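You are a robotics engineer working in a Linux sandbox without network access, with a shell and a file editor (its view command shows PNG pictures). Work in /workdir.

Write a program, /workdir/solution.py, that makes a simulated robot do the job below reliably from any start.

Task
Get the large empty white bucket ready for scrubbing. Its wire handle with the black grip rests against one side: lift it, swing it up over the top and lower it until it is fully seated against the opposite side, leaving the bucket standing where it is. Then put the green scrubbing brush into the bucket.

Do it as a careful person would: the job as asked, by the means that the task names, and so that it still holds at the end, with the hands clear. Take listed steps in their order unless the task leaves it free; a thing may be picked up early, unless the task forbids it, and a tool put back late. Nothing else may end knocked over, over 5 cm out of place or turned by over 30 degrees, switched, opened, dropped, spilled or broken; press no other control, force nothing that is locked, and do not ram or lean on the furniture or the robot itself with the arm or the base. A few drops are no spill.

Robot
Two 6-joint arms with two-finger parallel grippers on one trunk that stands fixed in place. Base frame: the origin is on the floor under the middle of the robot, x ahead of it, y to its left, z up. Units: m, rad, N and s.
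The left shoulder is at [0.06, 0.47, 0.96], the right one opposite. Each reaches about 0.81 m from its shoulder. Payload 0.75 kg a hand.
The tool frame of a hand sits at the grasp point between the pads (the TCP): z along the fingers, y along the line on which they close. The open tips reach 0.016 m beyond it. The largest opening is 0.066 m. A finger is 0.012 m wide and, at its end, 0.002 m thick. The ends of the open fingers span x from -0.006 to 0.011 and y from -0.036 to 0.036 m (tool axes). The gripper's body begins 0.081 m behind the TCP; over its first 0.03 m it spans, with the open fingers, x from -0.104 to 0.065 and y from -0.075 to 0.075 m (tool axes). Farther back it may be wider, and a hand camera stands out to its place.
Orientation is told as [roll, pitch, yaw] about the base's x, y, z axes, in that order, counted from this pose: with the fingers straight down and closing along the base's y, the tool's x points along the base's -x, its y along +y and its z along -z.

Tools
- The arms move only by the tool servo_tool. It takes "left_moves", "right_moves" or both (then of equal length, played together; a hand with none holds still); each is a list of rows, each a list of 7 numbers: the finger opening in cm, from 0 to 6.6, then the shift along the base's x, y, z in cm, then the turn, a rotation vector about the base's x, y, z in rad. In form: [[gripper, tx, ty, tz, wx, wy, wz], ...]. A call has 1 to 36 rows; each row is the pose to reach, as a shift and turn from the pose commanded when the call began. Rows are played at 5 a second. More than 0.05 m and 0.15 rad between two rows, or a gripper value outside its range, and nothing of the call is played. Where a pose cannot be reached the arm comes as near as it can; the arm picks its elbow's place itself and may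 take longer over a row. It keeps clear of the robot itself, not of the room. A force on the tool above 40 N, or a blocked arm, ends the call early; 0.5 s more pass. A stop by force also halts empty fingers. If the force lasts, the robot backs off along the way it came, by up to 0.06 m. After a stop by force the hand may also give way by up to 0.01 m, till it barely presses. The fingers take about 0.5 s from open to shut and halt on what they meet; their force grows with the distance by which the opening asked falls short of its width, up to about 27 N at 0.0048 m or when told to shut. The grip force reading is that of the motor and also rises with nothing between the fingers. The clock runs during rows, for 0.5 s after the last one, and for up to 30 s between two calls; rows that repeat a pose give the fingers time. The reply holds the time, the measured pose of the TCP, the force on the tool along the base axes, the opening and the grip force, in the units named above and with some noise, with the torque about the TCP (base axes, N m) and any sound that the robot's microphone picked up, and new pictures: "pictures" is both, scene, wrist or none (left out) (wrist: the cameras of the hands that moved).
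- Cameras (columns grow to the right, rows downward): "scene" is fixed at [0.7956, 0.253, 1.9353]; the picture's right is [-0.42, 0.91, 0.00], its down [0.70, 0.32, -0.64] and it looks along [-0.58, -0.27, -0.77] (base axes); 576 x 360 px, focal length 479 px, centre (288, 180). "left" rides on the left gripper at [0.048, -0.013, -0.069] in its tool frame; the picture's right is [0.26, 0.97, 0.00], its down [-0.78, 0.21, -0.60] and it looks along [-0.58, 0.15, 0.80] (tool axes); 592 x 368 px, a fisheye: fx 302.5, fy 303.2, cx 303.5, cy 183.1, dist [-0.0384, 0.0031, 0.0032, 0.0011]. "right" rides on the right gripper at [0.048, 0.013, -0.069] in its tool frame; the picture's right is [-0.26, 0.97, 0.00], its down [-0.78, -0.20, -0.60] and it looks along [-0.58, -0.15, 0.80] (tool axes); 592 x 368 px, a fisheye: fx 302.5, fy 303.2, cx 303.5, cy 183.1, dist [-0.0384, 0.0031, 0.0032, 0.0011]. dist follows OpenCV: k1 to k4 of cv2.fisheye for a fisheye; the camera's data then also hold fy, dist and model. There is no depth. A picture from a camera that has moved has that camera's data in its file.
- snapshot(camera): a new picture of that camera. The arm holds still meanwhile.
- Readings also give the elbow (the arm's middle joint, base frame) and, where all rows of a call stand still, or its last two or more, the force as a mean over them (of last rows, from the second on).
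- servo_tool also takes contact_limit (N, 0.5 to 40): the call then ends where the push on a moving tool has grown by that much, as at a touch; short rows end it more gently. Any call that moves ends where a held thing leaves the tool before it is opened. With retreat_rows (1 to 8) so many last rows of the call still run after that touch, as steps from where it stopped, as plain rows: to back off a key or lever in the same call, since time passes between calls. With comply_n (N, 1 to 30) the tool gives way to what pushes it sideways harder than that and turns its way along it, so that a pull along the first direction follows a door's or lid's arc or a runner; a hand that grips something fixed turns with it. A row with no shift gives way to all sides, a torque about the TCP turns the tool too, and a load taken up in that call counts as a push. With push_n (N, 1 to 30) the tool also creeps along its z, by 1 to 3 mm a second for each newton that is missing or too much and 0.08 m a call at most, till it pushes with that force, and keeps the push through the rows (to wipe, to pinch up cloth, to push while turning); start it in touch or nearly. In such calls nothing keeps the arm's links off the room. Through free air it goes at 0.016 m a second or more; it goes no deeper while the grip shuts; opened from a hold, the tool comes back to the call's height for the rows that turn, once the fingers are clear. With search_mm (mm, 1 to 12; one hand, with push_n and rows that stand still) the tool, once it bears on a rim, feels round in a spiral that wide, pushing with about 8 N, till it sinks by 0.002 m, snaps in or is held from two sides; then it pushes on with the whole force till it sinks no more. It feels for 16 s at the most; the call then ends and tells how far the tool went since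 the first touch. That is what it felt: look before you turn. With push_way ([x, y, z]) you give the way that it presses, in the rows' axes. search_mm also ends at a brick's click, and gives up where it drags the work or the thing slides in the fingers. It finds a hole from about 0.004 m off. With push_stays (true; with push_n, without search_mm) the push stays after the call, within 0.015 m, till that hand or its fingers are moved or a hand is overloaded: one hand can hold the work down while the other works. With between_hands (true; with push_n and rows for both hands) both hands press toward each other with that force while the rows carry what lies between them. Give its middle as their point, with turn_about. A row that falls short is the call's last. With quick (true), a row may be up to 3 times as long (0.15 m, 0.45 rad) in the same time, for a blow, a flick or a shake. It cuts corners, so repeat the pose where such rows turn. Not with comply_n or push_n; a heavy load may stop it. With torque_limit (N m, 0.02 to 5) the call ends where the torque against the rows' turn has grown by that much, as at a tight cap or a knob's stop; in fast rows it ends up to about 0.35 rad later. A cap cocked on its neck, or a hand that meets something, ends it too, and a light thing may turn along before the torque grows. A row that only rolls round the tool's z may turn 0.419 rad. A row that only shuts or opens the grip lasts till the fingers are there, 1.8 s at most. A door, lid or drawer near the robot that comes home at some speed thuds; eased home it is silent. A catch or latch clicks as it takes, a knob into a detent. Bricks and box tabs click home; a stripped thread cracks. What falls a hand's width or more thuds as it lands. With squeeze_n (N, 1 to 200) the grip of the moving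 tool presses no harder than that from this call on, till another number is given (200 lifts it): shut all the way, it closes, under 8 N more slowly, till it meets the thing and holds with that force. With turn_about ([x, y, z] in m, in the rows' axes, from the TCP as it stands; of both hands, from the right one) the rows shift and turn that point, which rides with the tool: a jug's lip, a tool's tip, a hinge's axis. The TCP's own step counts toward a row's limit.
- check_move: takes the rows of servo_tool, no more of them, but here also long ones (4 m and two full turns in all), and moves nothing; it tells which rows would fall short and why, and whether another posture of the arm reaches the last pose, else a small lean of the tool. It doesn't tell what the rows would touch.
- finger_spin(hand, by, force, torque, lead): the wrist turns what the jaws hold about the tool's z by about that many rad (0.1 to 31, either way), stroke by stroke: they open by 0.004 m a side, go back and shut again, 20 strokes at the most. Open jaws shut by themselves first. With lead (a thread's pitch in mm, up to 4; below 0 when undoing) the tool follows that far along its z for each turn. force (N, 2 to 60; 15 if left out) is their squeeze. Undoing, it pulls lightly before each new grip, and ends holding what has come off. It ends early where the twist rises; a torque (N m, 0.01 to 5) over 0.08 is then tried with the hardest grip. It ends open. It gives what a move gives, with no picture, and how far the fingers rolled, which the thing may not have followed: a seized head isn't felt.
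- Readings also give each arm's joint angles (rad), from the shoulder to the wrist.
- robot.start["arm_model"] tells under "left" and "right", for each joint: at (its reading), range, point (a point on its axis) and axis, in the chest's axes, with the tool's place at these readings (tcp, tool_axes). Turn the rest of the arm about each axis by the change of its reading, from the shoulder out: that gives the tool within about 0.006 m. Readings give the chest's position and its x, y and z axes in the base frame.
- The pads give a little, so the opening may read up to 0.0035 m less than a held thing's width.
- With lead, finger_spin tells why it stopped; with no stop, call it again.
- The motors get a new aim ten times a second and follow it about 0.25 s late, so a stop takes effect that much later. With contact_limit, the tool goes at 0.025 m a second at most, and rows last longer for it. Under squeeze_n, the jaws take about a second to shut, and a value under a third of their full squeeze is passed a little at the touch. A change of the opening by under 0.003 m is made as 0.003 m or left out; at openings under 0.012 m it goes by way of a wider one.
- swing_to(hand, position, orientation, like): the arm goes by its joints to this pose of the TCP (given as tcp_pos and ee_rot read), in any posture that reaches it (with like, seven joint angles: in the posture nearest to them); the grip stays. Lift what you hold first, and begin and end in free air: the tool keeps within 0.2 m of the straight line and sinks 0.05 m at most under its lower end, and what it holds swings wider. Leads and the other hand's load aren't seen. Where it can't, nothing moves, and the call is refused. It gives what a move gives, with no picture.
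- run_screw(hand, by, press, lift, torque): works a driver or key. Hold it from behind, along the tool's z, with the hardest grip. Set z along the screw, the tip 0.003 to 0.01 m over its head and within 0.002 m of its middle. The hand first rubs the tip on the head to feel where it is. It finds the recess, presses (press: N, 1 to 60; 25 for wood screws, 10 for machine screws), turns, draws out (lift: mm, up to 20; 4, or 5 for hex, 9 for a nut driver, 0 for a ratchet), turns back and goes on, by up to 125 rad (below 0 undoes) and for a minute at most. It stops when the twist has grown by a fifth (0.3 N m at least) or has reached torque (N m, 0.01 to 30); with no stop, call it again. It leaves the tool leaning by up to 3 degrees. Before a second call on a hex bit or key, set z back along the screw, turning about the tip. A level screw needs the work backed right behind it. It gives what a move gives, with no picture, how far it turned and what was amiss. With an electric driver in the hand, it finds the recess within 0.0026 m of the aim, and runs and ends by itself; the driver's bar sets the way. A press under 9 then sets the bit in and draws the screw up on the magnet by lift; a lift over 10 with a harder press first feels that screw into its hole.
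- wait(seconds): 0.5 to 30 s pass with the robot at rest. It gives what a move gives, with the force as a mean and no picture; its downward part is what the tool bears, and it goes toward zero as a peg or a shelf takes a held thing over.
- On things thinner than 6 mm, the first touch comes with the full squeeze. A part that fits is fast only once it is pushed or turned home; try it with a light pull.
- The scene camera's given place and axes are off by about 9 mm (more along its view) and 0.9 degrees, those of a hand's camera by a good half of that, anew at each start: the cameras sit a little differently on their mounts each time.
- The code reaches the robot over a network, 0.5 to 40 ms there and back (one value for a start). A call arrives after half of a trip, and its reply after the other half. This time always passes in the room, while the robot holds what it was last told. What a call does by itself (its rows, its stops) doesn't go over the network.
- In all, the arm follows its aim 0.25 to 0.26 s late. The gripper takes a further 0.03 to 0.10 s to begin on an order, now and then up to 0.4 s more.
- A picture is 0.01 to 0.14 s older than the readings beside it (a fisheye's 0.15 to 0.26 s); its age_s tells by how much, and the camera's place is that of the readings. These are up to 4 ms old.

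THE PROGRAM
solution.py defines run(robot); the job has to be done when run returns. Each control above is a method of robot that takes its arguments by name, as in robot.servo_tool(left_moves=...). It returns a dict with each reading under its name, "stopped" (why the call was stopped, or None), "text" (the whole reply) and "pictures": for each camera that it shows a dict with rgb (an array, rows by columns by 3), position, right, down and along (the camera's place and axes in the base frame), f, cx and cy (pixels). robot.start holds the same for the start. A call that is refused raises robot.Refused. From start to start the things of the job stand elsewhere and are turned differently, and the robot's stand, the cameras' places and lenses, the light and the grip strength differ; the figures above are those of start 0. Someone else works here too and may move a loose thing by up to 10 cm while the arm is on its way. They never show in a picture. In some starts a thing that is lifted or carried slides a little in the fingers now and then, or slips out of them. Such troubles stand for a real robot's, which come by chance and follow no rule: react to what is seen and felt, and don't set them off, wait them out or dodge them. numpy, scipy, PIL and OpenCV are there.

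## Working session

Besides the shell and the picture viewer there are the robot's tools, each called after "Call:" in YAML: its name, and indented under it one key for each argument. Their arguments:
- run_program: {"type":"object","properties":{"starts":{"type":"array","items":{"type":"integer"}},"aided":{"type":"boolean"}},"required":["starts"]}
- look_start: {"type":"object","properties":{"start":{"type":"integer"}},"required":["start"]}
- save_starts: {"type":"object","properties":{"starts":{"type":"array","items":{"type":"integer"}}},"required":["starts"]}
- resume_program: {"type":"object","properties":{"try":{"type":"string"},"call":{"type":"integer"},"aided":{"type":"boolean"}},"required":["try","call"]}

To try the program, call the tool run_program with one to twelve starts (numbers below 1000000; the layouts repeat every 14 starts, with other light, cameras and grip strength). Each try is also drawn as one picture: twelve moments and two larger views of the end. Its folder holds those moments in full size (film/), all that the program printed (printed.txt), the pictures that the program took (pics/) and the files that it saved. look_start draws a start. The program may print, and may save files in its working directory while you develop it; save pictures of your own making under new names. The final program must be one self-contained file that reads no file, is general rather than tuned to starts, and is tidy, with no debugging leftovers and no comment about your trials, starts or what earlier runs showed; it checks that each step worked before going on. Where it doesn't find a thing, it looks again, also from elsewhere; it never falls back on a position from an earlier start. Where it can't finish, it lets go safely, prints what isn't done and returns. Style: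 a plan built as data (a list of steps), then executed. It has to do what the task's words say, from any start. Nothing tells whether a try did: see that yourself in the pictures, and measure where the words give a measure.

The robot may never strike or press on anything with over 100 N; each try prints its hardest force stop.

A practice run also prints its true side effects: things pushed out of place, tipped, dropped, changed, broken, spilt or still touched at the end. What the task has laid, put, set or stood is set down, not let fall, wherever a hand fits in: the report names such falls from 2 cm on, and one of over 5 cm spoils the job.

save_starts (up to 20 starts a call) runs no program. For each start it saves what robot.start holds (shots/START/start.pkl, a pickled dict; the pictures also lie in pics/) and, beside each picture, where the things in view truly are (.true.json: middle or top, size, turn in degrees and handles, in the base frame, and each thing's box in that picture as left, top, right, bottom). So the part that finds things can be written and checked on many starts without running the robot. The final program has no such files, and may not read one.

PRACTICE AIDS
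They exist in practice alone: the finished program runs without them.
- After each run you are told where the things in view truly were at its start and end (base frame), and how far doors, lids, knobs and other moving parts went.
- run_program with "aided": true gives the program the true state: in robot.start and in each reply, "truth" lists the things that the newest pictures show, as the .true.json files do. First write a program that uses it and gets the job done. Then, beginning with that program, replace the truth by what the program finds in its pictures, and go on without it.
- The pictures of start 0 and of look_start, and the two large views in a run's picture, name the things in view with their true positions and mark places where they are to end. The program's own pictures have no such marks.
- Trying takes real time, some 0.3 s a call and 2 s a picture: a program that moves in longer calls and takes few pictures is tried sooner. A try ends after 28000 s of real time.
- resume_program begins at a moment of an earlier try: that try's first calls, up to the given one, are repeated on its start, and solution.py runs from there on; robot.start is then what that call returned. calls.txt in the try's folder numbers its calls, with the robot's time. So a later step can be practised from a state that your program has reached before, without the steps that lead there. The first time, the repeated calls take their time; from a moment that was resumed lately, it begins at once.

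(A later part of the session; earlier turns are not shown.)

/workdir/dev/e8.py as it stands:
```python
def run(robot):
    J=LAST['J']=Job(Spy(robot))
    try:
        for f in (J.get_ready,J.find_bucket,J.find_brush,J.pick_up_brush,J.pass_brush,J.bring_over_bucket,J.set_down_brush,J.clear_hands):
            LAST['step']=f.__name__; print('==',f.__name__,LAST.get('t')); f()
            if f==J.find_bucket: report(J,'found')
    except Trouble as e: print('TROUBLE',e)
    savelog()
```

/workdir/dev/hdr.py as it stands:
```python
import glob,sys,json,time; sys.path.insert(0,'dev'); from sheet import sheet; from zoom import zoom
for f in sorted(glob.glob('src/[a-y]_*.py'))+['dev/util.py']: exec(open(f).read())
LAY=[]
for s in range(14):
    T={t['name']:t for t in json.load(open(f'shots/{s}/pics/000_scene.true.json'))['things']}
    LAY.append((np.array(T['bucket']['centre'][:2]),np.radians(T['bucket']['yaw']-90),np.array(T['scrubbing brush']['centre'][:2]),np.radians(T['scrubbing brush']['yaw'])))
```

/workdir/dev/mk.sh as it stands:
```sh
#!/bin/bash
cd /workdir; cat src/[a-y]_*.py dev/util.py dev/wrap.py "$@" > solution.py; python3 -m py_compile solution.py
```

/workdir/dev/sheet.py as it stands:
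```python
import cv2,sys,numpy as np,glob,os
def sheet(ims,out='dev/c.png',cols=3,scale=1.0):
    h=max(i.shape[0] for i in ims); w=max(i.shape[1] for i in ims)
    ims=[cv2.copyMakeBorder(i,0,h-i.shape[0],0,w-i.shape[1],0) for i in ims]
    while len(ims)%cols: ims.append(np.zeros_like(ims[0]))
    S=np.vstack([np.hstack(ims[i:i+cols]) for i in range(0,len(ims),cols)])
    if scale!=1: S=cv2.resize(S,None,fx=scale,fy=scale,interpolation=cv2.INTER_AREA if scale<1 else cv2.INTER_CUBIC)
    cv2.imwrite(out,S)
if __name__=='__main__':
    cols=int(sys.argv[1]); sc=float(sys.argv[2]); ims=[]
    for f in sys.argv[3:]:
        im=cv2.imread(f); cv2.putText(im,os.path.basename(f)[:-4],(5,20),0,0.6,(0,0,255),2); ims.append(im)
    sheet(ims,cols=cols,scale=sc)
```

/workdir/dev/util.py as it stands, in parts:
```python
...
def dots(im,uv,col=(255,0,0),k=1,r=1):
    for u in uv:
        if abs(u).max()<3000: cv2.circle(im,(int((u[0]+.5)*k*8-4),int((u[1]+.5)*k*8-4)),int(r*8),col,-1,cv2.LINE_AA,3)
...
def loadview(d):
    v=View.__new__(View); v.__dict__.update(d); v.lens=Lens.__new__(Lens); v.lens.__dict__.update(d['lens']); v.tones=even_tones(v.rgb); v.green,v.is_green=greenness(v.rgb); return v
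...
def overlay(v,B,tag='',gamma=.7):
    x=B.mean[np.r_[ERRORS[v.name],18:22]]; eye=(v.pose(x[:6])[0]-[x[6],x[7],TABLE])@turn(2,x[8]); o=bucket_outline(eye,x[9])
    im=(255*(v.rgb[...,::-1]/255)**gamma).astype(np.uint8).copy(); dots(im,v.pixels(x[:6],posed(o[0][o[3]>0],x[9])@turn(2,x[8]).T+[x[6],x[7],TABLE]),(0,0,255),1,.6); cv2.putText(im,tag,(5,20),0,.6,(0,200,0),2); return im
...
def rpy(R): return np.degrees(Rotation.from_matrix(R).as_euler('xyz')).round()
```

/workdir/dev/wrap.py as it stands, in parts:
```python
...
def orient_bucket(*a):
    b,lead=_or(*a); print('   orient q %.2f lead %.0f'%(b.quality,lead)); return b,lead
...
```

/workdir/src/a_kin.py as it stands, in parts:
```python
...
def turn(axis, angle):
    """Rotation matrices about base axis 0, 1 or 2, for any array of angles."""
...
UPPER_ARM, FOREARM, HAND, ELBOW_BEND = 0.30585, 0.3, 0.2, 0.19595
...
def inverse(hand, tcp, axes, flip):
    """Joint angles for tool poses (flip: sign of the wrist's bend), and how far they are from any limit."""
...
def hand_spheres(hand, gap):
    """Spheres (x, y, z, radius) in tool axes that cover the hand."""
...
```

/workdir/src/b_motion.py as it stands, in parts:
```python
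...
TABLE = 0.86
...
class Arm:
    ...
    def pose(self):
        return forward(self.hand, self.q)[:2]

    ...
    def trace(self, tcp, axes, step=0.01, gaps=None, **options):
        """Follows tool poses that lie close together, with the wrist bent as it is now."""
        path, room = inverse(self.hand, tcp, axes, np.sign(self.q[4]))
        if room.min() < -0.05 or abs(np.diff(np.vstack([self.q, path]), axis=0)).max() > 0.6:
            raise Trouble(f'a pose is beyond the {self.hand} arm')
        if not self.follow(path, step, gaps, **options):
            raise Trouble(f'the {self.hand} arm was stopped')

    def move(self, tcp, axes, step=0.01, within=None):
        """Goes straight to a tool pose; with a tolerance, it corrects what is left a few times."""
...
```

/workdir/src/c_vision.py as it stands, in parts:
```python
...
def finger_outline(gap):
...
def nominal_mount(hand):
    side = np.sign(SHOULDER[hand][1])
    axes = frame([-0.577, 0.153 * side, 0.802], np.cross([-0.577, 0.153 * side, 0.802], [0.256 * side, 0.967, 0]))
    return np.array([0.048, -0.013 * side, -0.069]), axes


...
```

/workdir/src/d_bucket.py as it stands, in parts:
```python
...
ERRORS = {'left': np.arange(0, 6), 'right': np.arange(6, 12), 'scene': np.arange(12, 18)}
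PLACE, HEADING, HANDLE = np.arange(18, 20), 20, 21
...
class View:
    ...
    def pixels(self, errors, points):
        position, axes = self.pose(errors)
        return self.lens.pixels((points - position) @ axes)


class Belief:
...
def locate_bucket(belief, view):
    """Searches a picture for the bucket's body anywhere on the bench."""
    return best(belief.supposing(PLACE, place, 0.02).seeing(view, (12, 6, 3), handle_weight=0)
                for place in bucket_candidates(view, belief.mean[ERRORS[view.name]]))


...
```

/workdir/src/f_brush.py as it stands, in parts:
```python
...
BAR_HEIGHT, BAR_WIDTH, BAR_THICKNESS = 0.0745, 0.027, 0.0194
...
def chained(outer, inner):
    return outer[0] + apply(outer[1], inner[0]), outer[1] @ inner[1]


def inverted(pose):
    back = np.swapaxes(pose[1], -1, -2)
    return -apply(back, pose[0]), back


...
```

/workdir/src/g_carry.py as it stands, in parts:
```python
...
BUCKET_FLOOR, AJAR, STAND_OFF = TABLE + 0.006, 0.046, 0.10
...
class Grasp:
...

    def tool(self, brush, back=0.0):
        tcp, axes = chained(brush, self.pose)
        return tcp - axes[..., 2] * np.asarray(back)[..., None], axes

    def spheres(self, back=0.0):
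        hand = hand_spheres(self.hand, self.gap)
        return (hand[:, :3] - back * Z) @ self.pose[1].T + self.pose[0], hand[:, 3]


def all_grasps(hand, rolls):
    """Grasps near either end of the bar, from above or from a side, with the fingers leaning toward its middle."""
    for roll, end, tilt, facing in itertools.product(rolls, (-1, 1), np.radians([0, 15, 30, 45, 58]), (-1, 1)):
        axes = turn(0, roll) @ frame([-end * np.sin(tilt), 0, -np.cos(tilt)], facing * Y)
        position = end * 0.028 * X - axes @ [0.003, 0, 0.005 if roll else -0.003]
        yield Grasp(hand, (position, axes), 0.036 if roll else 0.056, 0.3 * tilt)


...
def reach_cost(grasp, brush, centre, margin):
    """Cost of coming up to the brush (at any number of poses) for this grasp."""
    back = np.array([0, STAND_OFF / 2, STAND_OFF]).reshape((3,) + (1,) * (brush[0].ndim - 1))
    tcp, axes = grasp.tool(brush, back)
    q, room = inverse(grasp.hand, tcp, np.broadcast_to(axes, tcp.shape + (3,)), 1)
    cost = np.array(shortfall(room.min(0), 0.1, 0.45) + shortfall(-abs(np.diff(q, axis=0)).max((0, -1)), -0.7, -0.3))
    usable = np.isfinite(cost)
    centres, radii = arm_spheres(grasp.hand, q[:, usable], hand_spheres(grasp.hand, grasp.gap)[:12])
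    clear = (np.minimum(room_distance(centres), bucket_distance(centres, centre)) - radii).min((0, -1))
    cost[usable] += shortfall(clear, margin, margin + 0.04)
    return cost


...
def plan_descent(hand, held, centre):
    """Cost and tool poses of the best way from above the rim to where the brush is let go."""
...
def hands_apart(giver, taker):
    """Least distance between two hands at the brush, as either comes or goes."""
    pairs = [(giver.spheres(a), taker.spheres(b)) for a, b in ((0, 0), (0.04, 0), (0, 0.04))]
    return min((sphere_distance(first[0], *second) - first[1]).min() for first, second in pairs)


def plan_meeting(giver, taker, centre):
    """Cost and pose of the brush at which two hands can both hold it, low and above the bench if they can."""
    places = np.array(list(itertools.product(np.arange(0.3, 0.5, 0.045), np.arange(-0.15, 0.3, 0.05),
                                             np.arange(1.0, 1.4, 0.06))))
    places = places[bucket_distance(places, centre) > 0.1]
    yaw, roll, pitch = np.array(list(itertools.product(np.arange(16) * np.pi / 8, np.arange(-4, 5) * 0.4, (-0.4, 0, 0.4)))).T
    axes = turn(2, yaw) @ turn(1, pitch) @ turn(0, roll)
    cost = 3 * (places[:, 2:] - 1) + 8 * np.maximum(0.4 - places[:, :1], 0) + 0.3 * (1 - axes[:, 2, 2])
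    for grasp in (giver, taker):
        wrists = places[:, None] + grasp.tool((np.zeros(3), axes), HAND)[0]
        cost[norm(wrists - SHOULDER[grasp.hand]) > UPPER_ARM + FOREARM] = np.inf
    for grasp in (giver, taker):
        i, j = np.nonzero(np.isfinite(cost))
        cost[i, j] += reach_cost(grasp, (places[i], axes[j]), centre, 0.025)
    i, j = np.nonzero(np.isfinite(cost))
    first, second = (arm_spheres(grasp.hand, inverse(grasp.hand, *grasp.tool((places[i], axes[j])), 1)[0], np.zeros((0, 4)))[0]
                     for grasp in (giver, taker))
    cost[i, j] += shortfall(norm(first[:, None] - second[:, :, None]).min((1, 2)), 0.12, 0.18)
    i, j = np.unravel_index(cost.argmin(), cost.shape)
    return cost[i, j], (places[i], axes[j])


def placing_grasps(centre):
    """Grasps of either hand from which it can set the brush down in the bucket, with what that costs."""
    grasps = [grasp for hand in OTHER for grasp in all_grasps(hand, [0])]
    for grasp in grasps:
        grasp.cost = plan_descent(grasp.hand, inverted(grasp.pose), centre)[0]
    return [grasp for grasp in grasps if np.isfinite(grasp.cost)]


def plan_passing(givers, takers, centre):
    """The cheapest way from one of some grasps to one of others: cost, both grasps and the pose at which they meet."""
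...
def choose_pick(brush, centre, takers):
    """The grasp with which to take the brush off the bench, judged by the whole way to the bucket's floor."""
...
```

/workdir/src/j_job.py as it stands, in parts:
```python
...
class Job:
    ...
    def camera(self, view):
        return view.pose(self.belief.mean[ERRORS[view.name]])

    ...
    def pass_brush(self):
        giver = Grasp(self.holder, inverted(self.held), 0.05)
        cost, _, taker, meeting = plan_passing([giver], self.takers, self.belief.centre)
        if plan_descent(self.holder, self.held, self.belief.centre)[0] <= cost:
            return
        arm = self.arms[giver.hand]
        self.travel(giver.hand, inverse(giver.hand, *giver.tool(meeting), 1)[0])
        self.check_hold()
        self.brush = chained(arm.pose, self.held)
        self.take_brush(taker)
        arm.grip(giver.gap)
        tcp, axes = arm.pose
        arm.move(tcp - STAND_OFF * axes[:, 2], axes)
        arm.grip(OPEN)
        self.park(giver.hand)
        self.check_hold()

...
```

Call:
run_program:
  starts: [4,10]
  aided: true

```text
start 4: the program ran to its end; ended at 62 s after 37 calls; force stops 0; side effects: brush is still touched; picture: runs/020_start4/film.png
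truly, at the start (base frame, m): bucket handle middle [0.425, 0.021, 1.098], turned to 93.0 degrees (shut 93.0, open -93.0); scrubbing brush middle [0.391, 0.277, 0.902], turned 71.0 degrees; bucket middle [0.482, -0.099, 0.992], turned -155.0 degrees
truly, at the end (base frame, m): bucket handle middle [0.425, 0.021, 1.098], turned to 93.0 degrees (shut 93.0, open -93.0); scrubbing brush middle [0.38, 0.149, 0.959], turned 47.0 degrees; bucket middle [0.482, -0.099, 0.992], turned -155.0 degrees; bench burner spark button middle [0.734, 0.17, 0.923], slid to -0.0 (shut 0.0, open 0.006)
truly, parts that move: bucket handle turns from 93 (shut) to -93 (open) degrees: 93 at the start, 93 to 93 on the way, 93 at the end; bench burner knob turns from 0 (shut) to 160 (open) degrees: 0 at the start, 0 to 0 on the way, 0 at the end; bench burner spark button slides from 0 (shut) to 6 (open) mm: -0 at the start, -0 to -0 on the way, -0 at the end
== get_ready None
== find_bucket 1.6
   orient q 0.65 lead 5
   orient q 0.60 lead 27
 2 found   q 0.60 l [  2. -26.  -9.  35.  74.  41.] tip r 211.9 z 461.8 psi -0.06 [ 0.479 -0.075] 114  | psi -0.05 [0.482, -0.099] 115 t0
== find_brush 17.9
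 4 locate  ('q 0.75', array([0.379, 0.285, 0.904]), array([ 1., -0., 70.]))  | brush [0.391, 0.277, 0.902] yaw 71 tilt 0 low 0.860
== pick_up_brush 25.0
   take l end+1 t45 cam-in
 5 brush   q 0.74 l d [-5. -6. 22.] [ 1.  3. -1.] at [0.382 0.277 0.925] [ 1.  3. 69.] gap 0.0659  | brush [0.391, 0.277, 0.902] yaw 71 tilt 0 low 0.860
 6 brush   q 0.72 l d [ 3.  1. -0.] [-5.  1.  0.] at [0.384 0.278 0.925] [-4.  4. 69.] gap 0.0659  | brush [0.391, 0.277, 0.902] yaw 71 tilt 0 low 0.860
 7 brush   q 0.62 l d [ 1. -2. -2.] [-0. -0.  0.] at [0.387 0.279 0.923] [-4.  4. 69.] gap 0.0562  | brush [0.391, 0.277, 0.902] yaw 71 tilt 0 low 0.860
 8 held    q 0.70 l d [-1.  0. -1.] [ 2. -1. -0.] at [0.389 0.28  0.972] [-3.  2. 69.] gap 0.0250  | brush [0.396, 0.277, 0.951] yaw 71 tilt 1 low 0.908
== pass_brush 50.5
 9 held    q 0.64 l d [-1.  1. -1.] [-1. -1.  0.] at [0.37  0.156 0.972] [-24. -24.  45.] gap 0.0250  | brush [0.379, 0.15, 0.956] yaw 47 tilt 32 low 0.876
   take r end-1 t30 cam-out
10 brush   q 0.31 r d [ 27. -24. -11.] [-1.  8.  1.] at [0.404 0.152 0.98 ] [-24. -16.  43.] gap 0.0659  | brush [0.38, 0.149, 0.959] yaw 47 tilt 32 low 0.879
TROUBLE the brush is not where it was

start 10: the program ran to its end; ended at 100 s after 52 calls; force stops 0; side effects: none; picture: runs/020_start10/film.png
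truly, at the start (base frame, m): bucket handle middle [0.287, -0.076, 1.098], turned to 93.0 degrees (shut 93.0, open -93.0); scrubbing brush middle [0.343, 0.272, 0.902], turned 152.0 degrees; bucket middle [0.405, -0.015, 0.992], turned -63.0 degrees; wooden spoon middle [0.452, 0.63, 0.868], turned 88.0 degrees; bench burner knob middle [0.632, 0.428, 0.923], turned to 0.0 degrees (shut 0.0, open 160.0); bench burner spark button middle [0.634, 0.32, 0.923], slid to -0.0 (shut 0.0, open 0.006)
truly, at the end (base frame, m): bucket handle middle [0.287, -0.076, 1.098], turned to 93.0 degrees (shut 93.0, open -93.0); scrubbing brush middle [0.397, 0.001, 0.906], turned 126.0 degrees; bucket middle [0.405, -0.015, 0.992], turned -62.0 degrees
truly, parts that move: bucket handle turns from 93 (shut) to -93 (open) degrees: 93 at the start, 93 to 93 on the way, 93 at the end; bench burner knob turns from 0 (shut) to 160 (open) degrees: 0 at the start, 0 to 0 on the way, 0 at the end; bench burner spark button slides from 0 (shut) to 6 (open) mm: -0 at the start, -0 to -0 on the way, -0 at the end
== get_ready None
== find_bucket 1.6
   orient q 0.43 lead 4
   orient q 0.56 lead 23
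 2 found   q 0.56 l [ -2. -19. -12.   1.  22.  10.] tip r 220.2 z 454.2 psi -0.05 [ 0.4   -0.009] 208  | psi -0.05 [0.405, -0.015] 207 t0
== find_brush 18.8
 4 locate  ('q 0.74', array([0.338, 0.271, 0.907]), array([ -0.,  -0., 152.]))  | brush [0.343, 0.272, 0.902] yaw 152 tilt 0 low 0.860
== pick_up_brush 26.1
   take l end-1 t0 cam-in
 5 brush   q 0.76 l d [ 1. -4.  3.] [1. 1. 1.] at [0.338 0.274 0.909] [  1.   0. 153.] gap 0.0659  | brush [0.343, 0.272, 0.902] yaw 152 tilt 0 low 0.860
 6 brush   q 0.71 l d [-3.  0.  0.] [-0. -1.  0.] at [0.341 0.273 0.91 ] [  1.  -1. 153.] gap 0.0659  | brush [0.343, 0.272, 0.902] yaw 152 tilt 0 low 0.860
 7 brush   q 0.68 l d [-2. -0.  2.] [-0.  0.  0.] at [0.343 0.272 0.912] [  1.  -1. 153.] gap 0.0559  | brush [0.343, 0.272, 0.902] yaw 152 tilt 0 low 0.860
 8 held    q 0.70 l d [ 0. -1.  0.] [-0. -0. -0.] at [0.345 0.272 0.963] [  1.  -1. 153.] gap 0.0222  | brush [0.346, 0.271, 0.953] yaw 152 tilt 0 low 0.911
== pass_brush 58.1
== bring_over_bucket 58.1
 9 held    q 0.51 l d [ 0.  0. -0.] [-0.  1. -0.] at [0.357 0.052 1.248] [ -1.  50. 125.] gap 0.0222  | brush [0.361, 0.046, 1.237] yaw 124 tilt 50 low 1.147
10 look    q 0.79 l [-2. -8. -7. 16. 18. 13.] tip r 60.1 z 413.3 psi -0.05 [ 0.402 -0.009] 208  | psi -0.05 [0.405, -0.015] 207 t0
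== set_down_brush 68.2
11 look    q 0.83 l [-5. -4. -6. 16. 10. 12.] tip r 32.0 z 318.7 psi -0.05 [ 0.405 -0.013] 208  | psi -0.05 [0.405, -0.015] 207 t0
12 held    q 0.56 l d [ 0.  0. -0.] [-0. -1.  0.] at [0.371 0.027 1.149] [ -0.  36. 125.] gap 0.0222  | brush [0.371, 0.026, 1.147] yaw 125 tilt 37 low 1.064
13 held    q 0.51 l d [-0. -1.  1.] [ 1. -2. -0.] at [0.393 0.006 0.933] [  1.  22. 125.] gap 0.0222  | brush [0.391, 0.007, 0.932] yaw 125 tilt 22 low 0.862
== clear_hands 96.3
```

```bash
cd /workdir; python3 dev/sheet.py 3 1 runs/020_start4/fit{05,07,09,10}.jpg runs/020_start10/fit{09,10,11,13}.jpg runs/019_start10/fit01.jpg
```

```text
(no output)
```

View /workdir/dev/c.png

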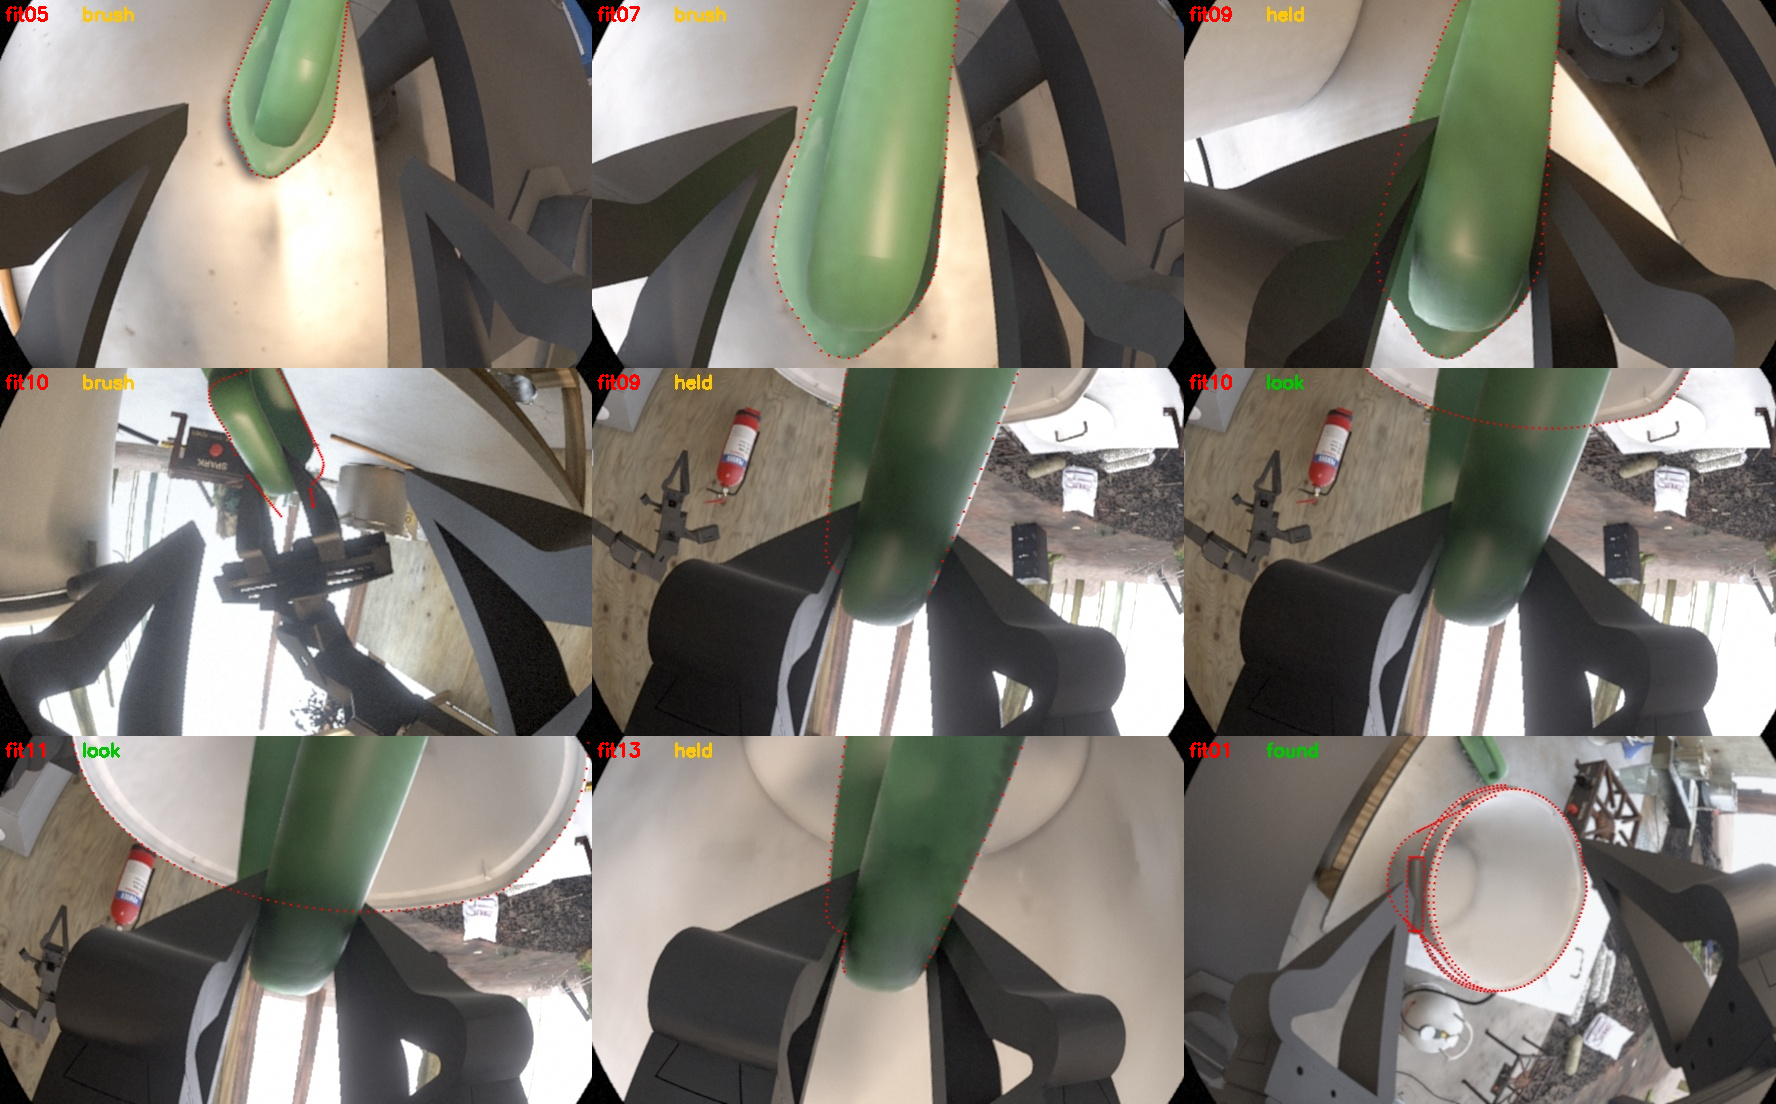

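```bash
cd /workdir; cat > dev/t.py <<'EOF'
exec(open('dev/hdr.py').read())
ims=[]
for run in ('019_start4','020_start4','020_start10'):
    import os
    if not os.path.exists(f'runs/{run}/log.pkl'): continue
    log=pickle.load(open(f'runs/{run}/log.pkl','rb'))
    for k in (1,2):
        d,b,T,_=log[k]; v=loadview(d); B=Belief(); B.__dict__.update(b)
        body=locate_bucket(B,v); seen,lead=orient_bucket(B,v,body)
        print(run,k,v.name,'body q %.2f'%body.quality,body.centre,'q %.2f lead %.0f'%(seen.quality,lead),np.degrees(seen.mean[HEADING]),(seen.mean[ERRORS[v.name]]*1000).round(),(v.mount[0]-nominal_mount(v.name)[0])*1000)
        im=overlay(v,seen); o=finger_outline(.066); dots(im,v.lens.pixels((o[0]-v.mount[0])@v.mount[1]),(0,255,0),1,.7); ims.append(im)
sheet(ims,cols=2,scale=1.5)
EOF
python3 dev/t.py
```

```text
020_start4 1 right body q 0.52 [ 0.468 -0.108] q 0.65 lead 5 117.34631745536336 [ -1.  -6.  -4. -13. -69.  -7.] [-2.806 -0.338  6.404]
020_start4 2 left body q 0.54 [ 0.486 -0.079] q 0.60 lead 27 113.60027836644676 [  2. -26.  -9.  35.  74.  41.] [-3.861  3.239 10.993]
020_start10 1 right body q 0.48 [0.419 0.001] q 0.43 lead 4 249.85770688702675 [ -0.  14.   5.  39. -36.  38.] [  5.412  -1.574 -12.068]
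020_start10 2 left body q 0.57 [ 0.4   -0.014] q 0.56 lead 23 208.0742263803554 [ -2. -19. -12.   1.  22.  10.] [ 7.498 -0.287 -3.317]
```

View /workdir/dev/c.png

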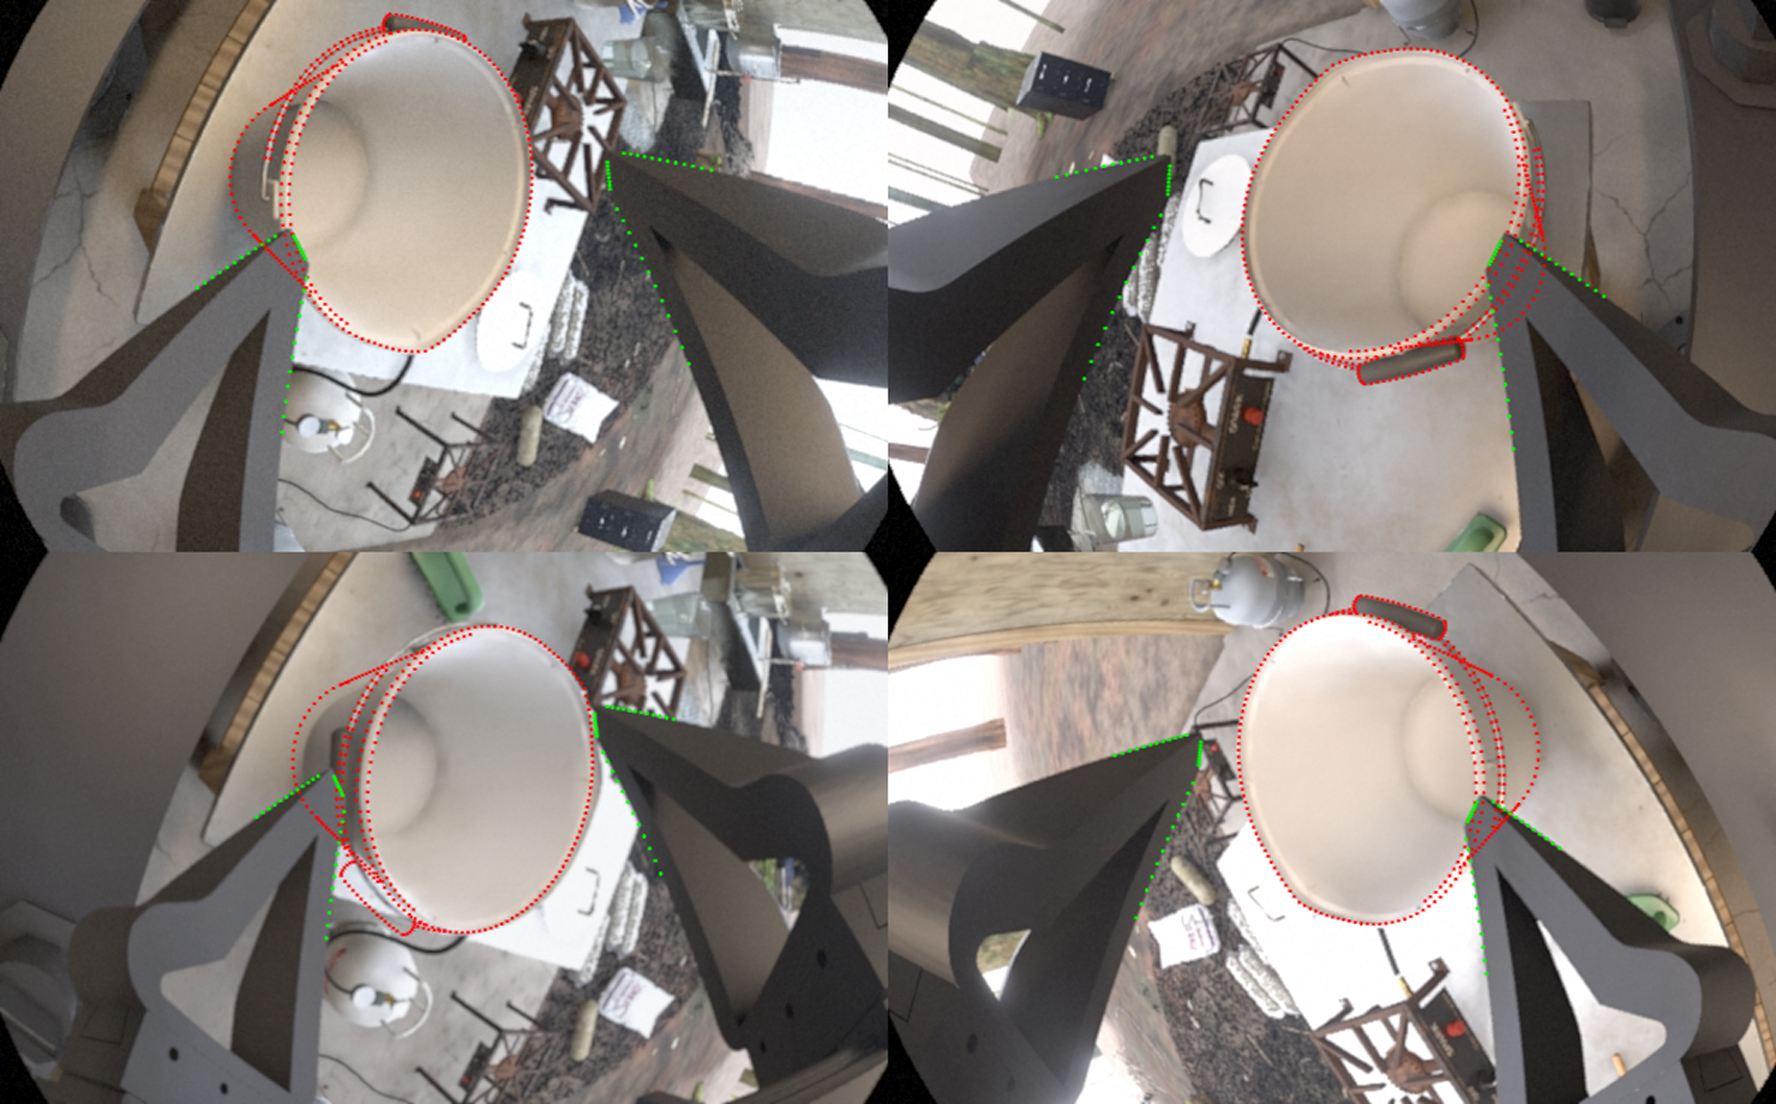

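```bash
cd /workdir; python3 - <<'EOF'
s=open('src/g_carry.py').read()
a=s.index("    def tool(self, brush, back=0.0):"); b=s.index("def all_grasps")
s=s[:a]+'''    def tool(self, brush, back=0.0):
        """The tool's pose so far back on its way in, on which it nods to keep the brush before its camera."""
        nod, eye = turn(1, 3.2 * np.asarray(back)), nominal_mount(self.hand)[0]
        return chained(chained(brush, self.pose), (eye - nod @ eye - np.multiply.outer(back, Z), nod))

    def spheres(self, back=0.0):
        hand, (tcp, axes) = hand_spheres(self.hand, self.gap), self.tool((np.zeros(3), np.eye(3)), back)
        return hand[:, :3] @ axes.T + tcp, hand[:, 3]


'''+s[b:]
s=s.replace('''    tcp, axes = grasp.tool(brush, back)
    q, room = inverse(grasp.hand, tcp, np.broadcast_to(axes, tcp.shape + (3,)), 1)
''','''    q, room = inverse(grasp.hand, *grasp.tool(brush, back), 1)
''')
s=s.replace("wrists = places[:, None] + grasp.tool((np.zeros(3), axes), HAND)[0]","wrists = places[:, None] + axes @ (grasp.pose[0] - HAND * grasp.pose[1][:, 2])")
s=s.replace("((0, 0), (0.04, 0), (0, 0.04))","((0, 0), (0.03, 0), (0.07, 0), (0, 0.03), (0, 0.07))")
s=s.replace("-0.7, -0.3))","-0.8, -0.35))")
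open('src/g_carry.py','w').write(s)
s=open('src/j_job.py').read()
s=s.replace('''        tcp, axes = arm.pose
        arm.move(tcp - STAND_OFF * axes[:, 2], axes)
''','''        arm.trace(*giver.tool(chained(arm.pose, inverted(giver.pose)), np.linspace(0, STAND_OFF, 11)[1:]))
''')
open('src/j_job.py','w').write(s)
EOF
cat > dev/plan14.py <<'EOF'
exec(open('dev/hdr.py').read())
def desc(g):
    z=g.pose[1][:,2]; end=np.sign(g.pose[0][0]); return '%s end%+d t%.0f cam-%s'%(g.hand[0],end,np.degrees(np.arcsin(abs(z[0]))),'out' if g.pose[1][0,0]*end>0 else 'in')
for s in map(int,sys.argv[1:]):
    c,_,b,yaw=LAY[s]; R=turn(2,yaw); brush=(np.r_[b,TABLE+BAR_HEIGHT]-R@[.0086,0,0],R); t=time.time()
    T=placing_grasps(c); sw=None
    try: g=choose_pick(brush,c,T)
    except Trouble as e: print(s,e); continue
    d=plan_descent(g.hand,inverted(g.pose),c)[0]; cost,_,tk,m=plan_passing([g],T,c)
    print(s,'pick',desc(g),'%.1f direct %.1f pass %.1f'%(g.cost,d+g.cost,cost),tk and (desc(tk),'%.1f apart %.3f'%(tk.cost,hands_apart(g,tk)),m[0],rpy(m[1])),'%.1fs'%(time.time()-t))
EOF
export OMP_NUM_THREADS=1 OPENBLAS_NUM_THREADS=1; (python3 dev/plan14.py 0 1 2 3 4 5 6 > /tmp/a.txt 2>&1 &  python3 dev/plan14.py 7 8 9 10 11 12 13 > /tmp/b.txt 2>&1; wait); cat /tmp/a.txt /tmp/b.txt; dev/mk.sh dev/e8.py
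```

```text
0 pick l end-1 t58 cam-in 0.8 direct inf pass 3.3 ('r end+1 t15 cam-out', '0.7 apart 0.016', array([0.39, 0.1 , 1.  ]), array([  46.,   23., -113.])) 6.5s
1 pick l end-1 t58 cam-in 0.5 direct inf pass 3.2 ('r end+1 t15 cam-out', '0.7 apart 0.016', array([0.39, 0.15, 1.  ]), array([ 69.,   0., -90.])) 6.3s
2 pick l end+1 t15 cam-out 0.1 direct 1.7 pass 7.8 ('r end-1 t58 cam-in', '5.2 apart 0.016', array([ 0.39, -0.05,  1.24]), array([-46.,  23.,  68.])) 13.0s
3 pick l end-1 t58 cam-in 0.5 direct inf pass 4.5 ('r end+1 t15 cam-out', '1.8 apart 0.016', array([0.345, 0.2  , 1.   ]), array([ 46.,  23., -90.])) 8.7s
4 pick l end+1 t58 cam-out 0.5 direct inf pass 4.4 ('r end-1 t30 cam-out', '1.9 apart 0.027', array([0.39, 0.15, 1.  ]), array([-46., -23.,  68.])) 8.5s
5 pick l end+1 t58 cam-in 0.6 direct inf pass 4.1 ('r end-1 t15 cam-out', '1.2 apart 0.016', array([0.345, 0.2  , 1.   ]), array([-46., -23.,  90.])) 8.9s
6 pick l end-1 t0 cam-in 0.8 direct 5.1 pass 8.2 ('r end+1 t58 cam-out', '4.8 apart 0.015', array([0.39, 0.1 , 1.24]), array([ 46.,   0., -90.])) 13.5s
7 pick l end+1 t45 cam-in 0.3 direct inf pass 4.5 ('r end-1 t30 cam-out', '1.8 apart 0.028', array([0.345, 0.2  , 1.   ]), array([-46., -23.,  68.])) 6.9s
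8 pick l end-1 t58 cam-in 0.9 direct inf pass 5.0 ('r end+1 t15 cam-out', '1.8 apart 0.016', array([0.345, 0.2  , 1.   ]), array([ 46.,  23., -90.])) 6.7s
9 pick l end-1 t30 cam-in 0.2 direct inf pass 6.6 ('r end+1 t45 cam-out', '4.3 apart 0.027', array([0.345, 0.2  , 1.   ]), array([   0.,   23., -135.])) 7.8s
10 pick l end-1 t0 cam-in 0.0 direct 3.7 pass 7.1 ('r end+1 t58 cam-out', '4.5 apart 0.015', array([0.39, 0.1 , 1.24]), array([ 46.,   0., -90.])) 13.6s
11 pick l end-1 t58 cam-in 0.9 direct 6.9 pass 4.3 ('r end+1 t15 cam-out', '0.8 apart 0.016', array([0.39, 0.05, 1.24]), array([ 46.,  23., -67.])) 12.4s
12 pick l end+1 t45 cam-in 0.2 direct inf pass 4.2 ('r end-1 t30 cam-out', '1.9 apart 0.028', array([0.345, 0.2  , 1.   ]), array([-23., -23.,  68.])) 7.9s
13 pick l end-1 t0 cam-in 0.4 direct 4.4 pass 9.0 ('r end+1 t58 cam-out', '6.0 apart 0.015', array([0.39, 0.1 , 1.24]), array([ 46.,   0., -90.])) 14.0s
```

Call:
run_program:
  starts: [4,9]
  aided: true

```text
start 4: the program ran to its end; ended at 47 s after 29 calls; force stops 0; side effects: scrubbing brush was let fall 4 cm into its place; picture: runs/021_start4/film.png
truly, at the start (base frame, m): bucket handle middle [0.425, 0.021, 1.098], turned to 93.0 degrees (shut 93.0, open -93.0); scrubbing brush middle [0.391, 0.277, 0.902], turned 71.0 degrees; bucket middle [0.482, -0.099, 0.992], turned -155.0 degrees
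truly, at the end (base frame, m): bucket handle middle [0.425, 0.021, 1.098], turned to 93.0 degrees (shut 93.0, open -93.0); scrubbing brush middle [0.409, 0.19, 0.902], turned 69.0 degrees; bucket middle [0.482, -0.099, 0.992], turned -155.0 degrees
truly, parts that move: bucket handle turns from 93 (shut) to -93 (open) degrees: 93 at the start, 93 to 93 on the way, 93 at the end; bench burner knob turns from 0 (shut) to 160 (open) degrees: 0 at the start, 0 to 0 on the way, 0 at the end; bench burner spark button slides from 0 (shut) to 6 (open) mm: -0 at the start, -0 to -0 on the way, -0 at the end
== get_ready None
== find_bucket 1.6
   orient q 0.65 lead 20
 1 found   q 0.65 r [ -2.  -3.  -7.  -9. -68. -11.] tip r 218.4 z 466.7 psi -0.06 [ 0.492 -0.094] 118  | psi -0.05 [0.482, -0.099] 115 t0
== find_brush 7.5
 3 locate  ('q 0.77', array([0.386, 0.257, 0.902]), array([-0.,  4., 71.]))  | brush [0.391, 0.277, 0.902] yaw 71 tilt 0 low 0.860
== pick_up_brush 16.7
   take l end+1 t58 cam-out
 4 brush   q 0.62 l d [ 19. -10.  12.] [-3. -1.  3.] at [0.403 0.273 0.913] [-3.  3. 74.] gap 0.0659  | brush [0.391, 0.277, 0.902] yaw 71 tilt 0 low 0.860
 5 brush   q 0.66 l d [ 1. -0. -0.] [-0. -0.  0.] at [0.404 0.274 0.912] [-3.  3. 75.] gap 0.0659  | brush [0.391, 0.277, 0.902] yaw 71 tilt 0 low 0.860
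 6 brush   q 0.66 l d [ 3.  1. -1.] [1. 0. 1.] at [0.403 0.277 0.91 ] [-2.  3. 75.] gap 0.0562  | brush [0.391, 0.277, 0.902] yaw 71 tilt 0 low 0.860
 7 held    q 0.63 l d [ 1. -2.  3.] [0. 1. 1.] at [0.405 0.278 0.958] [-2.  4. 77.] gap 0.0250  | brush [0.393, 0.279, 0.947] yaw 72 tilt 1 low 0.903
== pass_brush 43.3
   !! servo_tool stopped in row 10 (left hand): the held thing left the tool; the commanded pose is now the measured one []
TROUBLE the left arm was stopped on its way

start 9: the program ran to its end; ended at 87 s after 50 calls; force stops 0; side effects: none; picture: runs/021_start9/film.png
truly, at the start (base frame, m): bucket handle middle [0.442, 0.078, 1.098], turned to 93.0 degrees (shut 93.0, open -93.0); scrubbing brush middle [0.494, 0.234, 0.902], turned -69.0 degrees; bucket middle [0.49, -0.046, 0.992], turned -159.0 degrees; wooden spoon middle [0.55, 0.58, 0.868], turned 88.0 degrees
truly, at the end (base frame, m): bucket handle middle [0.443, 0.077, 1.098], turned to 93.0 degrees (shut 93.0, open -93.0); scrubbing brush middle [0.499, -0.064, 0.906], turned 125.0 degrees; bucket middle [0.491, -0.046, 0.992], turned -159.0 degrees; wooden spoon middle [0.55, 0.58, 0.868], turned 88.0 degrees
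truly, parts that move: bucket handle turns from 93 (shut) to -93 (open) degrees: 93 at the start, 93 to 93 on the way, 93 at the end; bench burner spark button slides from 0 (shut) to 6 (open) mm: -0 at the start, -0 to -0 on the way, -0 at the end; bench burner knob turns from 0 (shut) to 160 (open) degrees: 0 at the start, 0 to 0 on the way, 0 at the end
== get_ready None
== find_bucket 1.6
   orient q 0.64 lead 18
 1 found   q 0.64 r [ -1.  -4.  -6.  18. -43.  20.] tip r 225.7 z 456.0 psi -0.05 [ 0.499 -0.04 ] 109  | psi -0.05 [0.49, -0.046] 111 t0
== find_brush 7.7
 3 locate  ('q 0.71', array([0.499, 0.233, 0.896]), array([ -1.,  -4., -70.]))  | brush [0.494, 0.234, 0.902] yaw -69 tilt 0 low 0.860
== pick_up_brush 17.6
   take l end-1 t15 cam-in
 4 brush   q 0.70 l d [-1. -3.  5.] [1. 3. 1.] at [0.497 0.234 0.9  ] [  1.  -1. -69.] gap 0.0660  | brush [0.494, 0.234, 0.902] yaw -69 tilt 0 low 0.860
 5 brush   q 0.65 l d [ 2. -1.  2.] [-0.  0. -0.] at [0.497 0.232 0.902] [  0.  -1. -69.] gap 0.0660  | brush [0.494, 0.234, 0.902] yaw -69 tilt 0 low 0.860
 6 brush   q 0.69 l d [-1. -3.  0.] [ 1. -1. -0.] at [0.495 0.232 0.902] [  2.  -1. -69.] gap 0.0560  | brush [0.494, 0.234, 0.902] yaw -69 tilt 0 low 0.860
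 7 held    q 0.60 l d [-1.  0. -0.] [-1. -1. -0.] at [0.495 0.232 0.952] [  2.  -2. -70.] gap 0.0226  | brush [0.494, 0.234, 0.951] yaw -69 tilt 0 low 0.909
== pass_brush 44.1
== bring_over_bucket 44.1
 8 held    q 0.43 l d [1. 1. 0.] [-1.  1.  0.] at [0.438 0.029 1.25 ] [ -1.  73. 131.] gap 0.0226  | brush [0.44, 0.032, 1.245] yaw 133 tilt 73 low 1.155
 9 look    q 0.90 l [ 7. -8.  0. 12. 23. -6.] tip r 107.9 z 419.9 psi -0.05 [ 0.502 -0.045] 109  | psi -0.05 [0.49, -0.046] 111 t0
== set_down_brush 54.9
10 look    q 0.80 l [  7.  -3.  -0.  20.  19. -15.] tip r 21.2 z 323.6 psi -0.05 [ 0.501 -0.043] 109  | psi -0.05 [0.49, -0.046] 111 t0
11 held    q 0.47 l d [ 1. -0. -0.] [ 0.  1. -0.] at [ 0.493 -0.034  1.153] [ -2.  73. 131.] gap 0.0226  | brush [0.49, -0.038, 1.152] yaw 133 tilt 73 low 1.061
12 held    q 0.43 l d [-0.  1.  0.] [-0. -1.  0.] at [ 0.489 -0.031  0.949] [ -2.  47. 130.] gap 0.0226  | brush [0.486, -0.034, 0.948] yaw 131 tilt 47 low 0.860
== clear_hands 83.0
```

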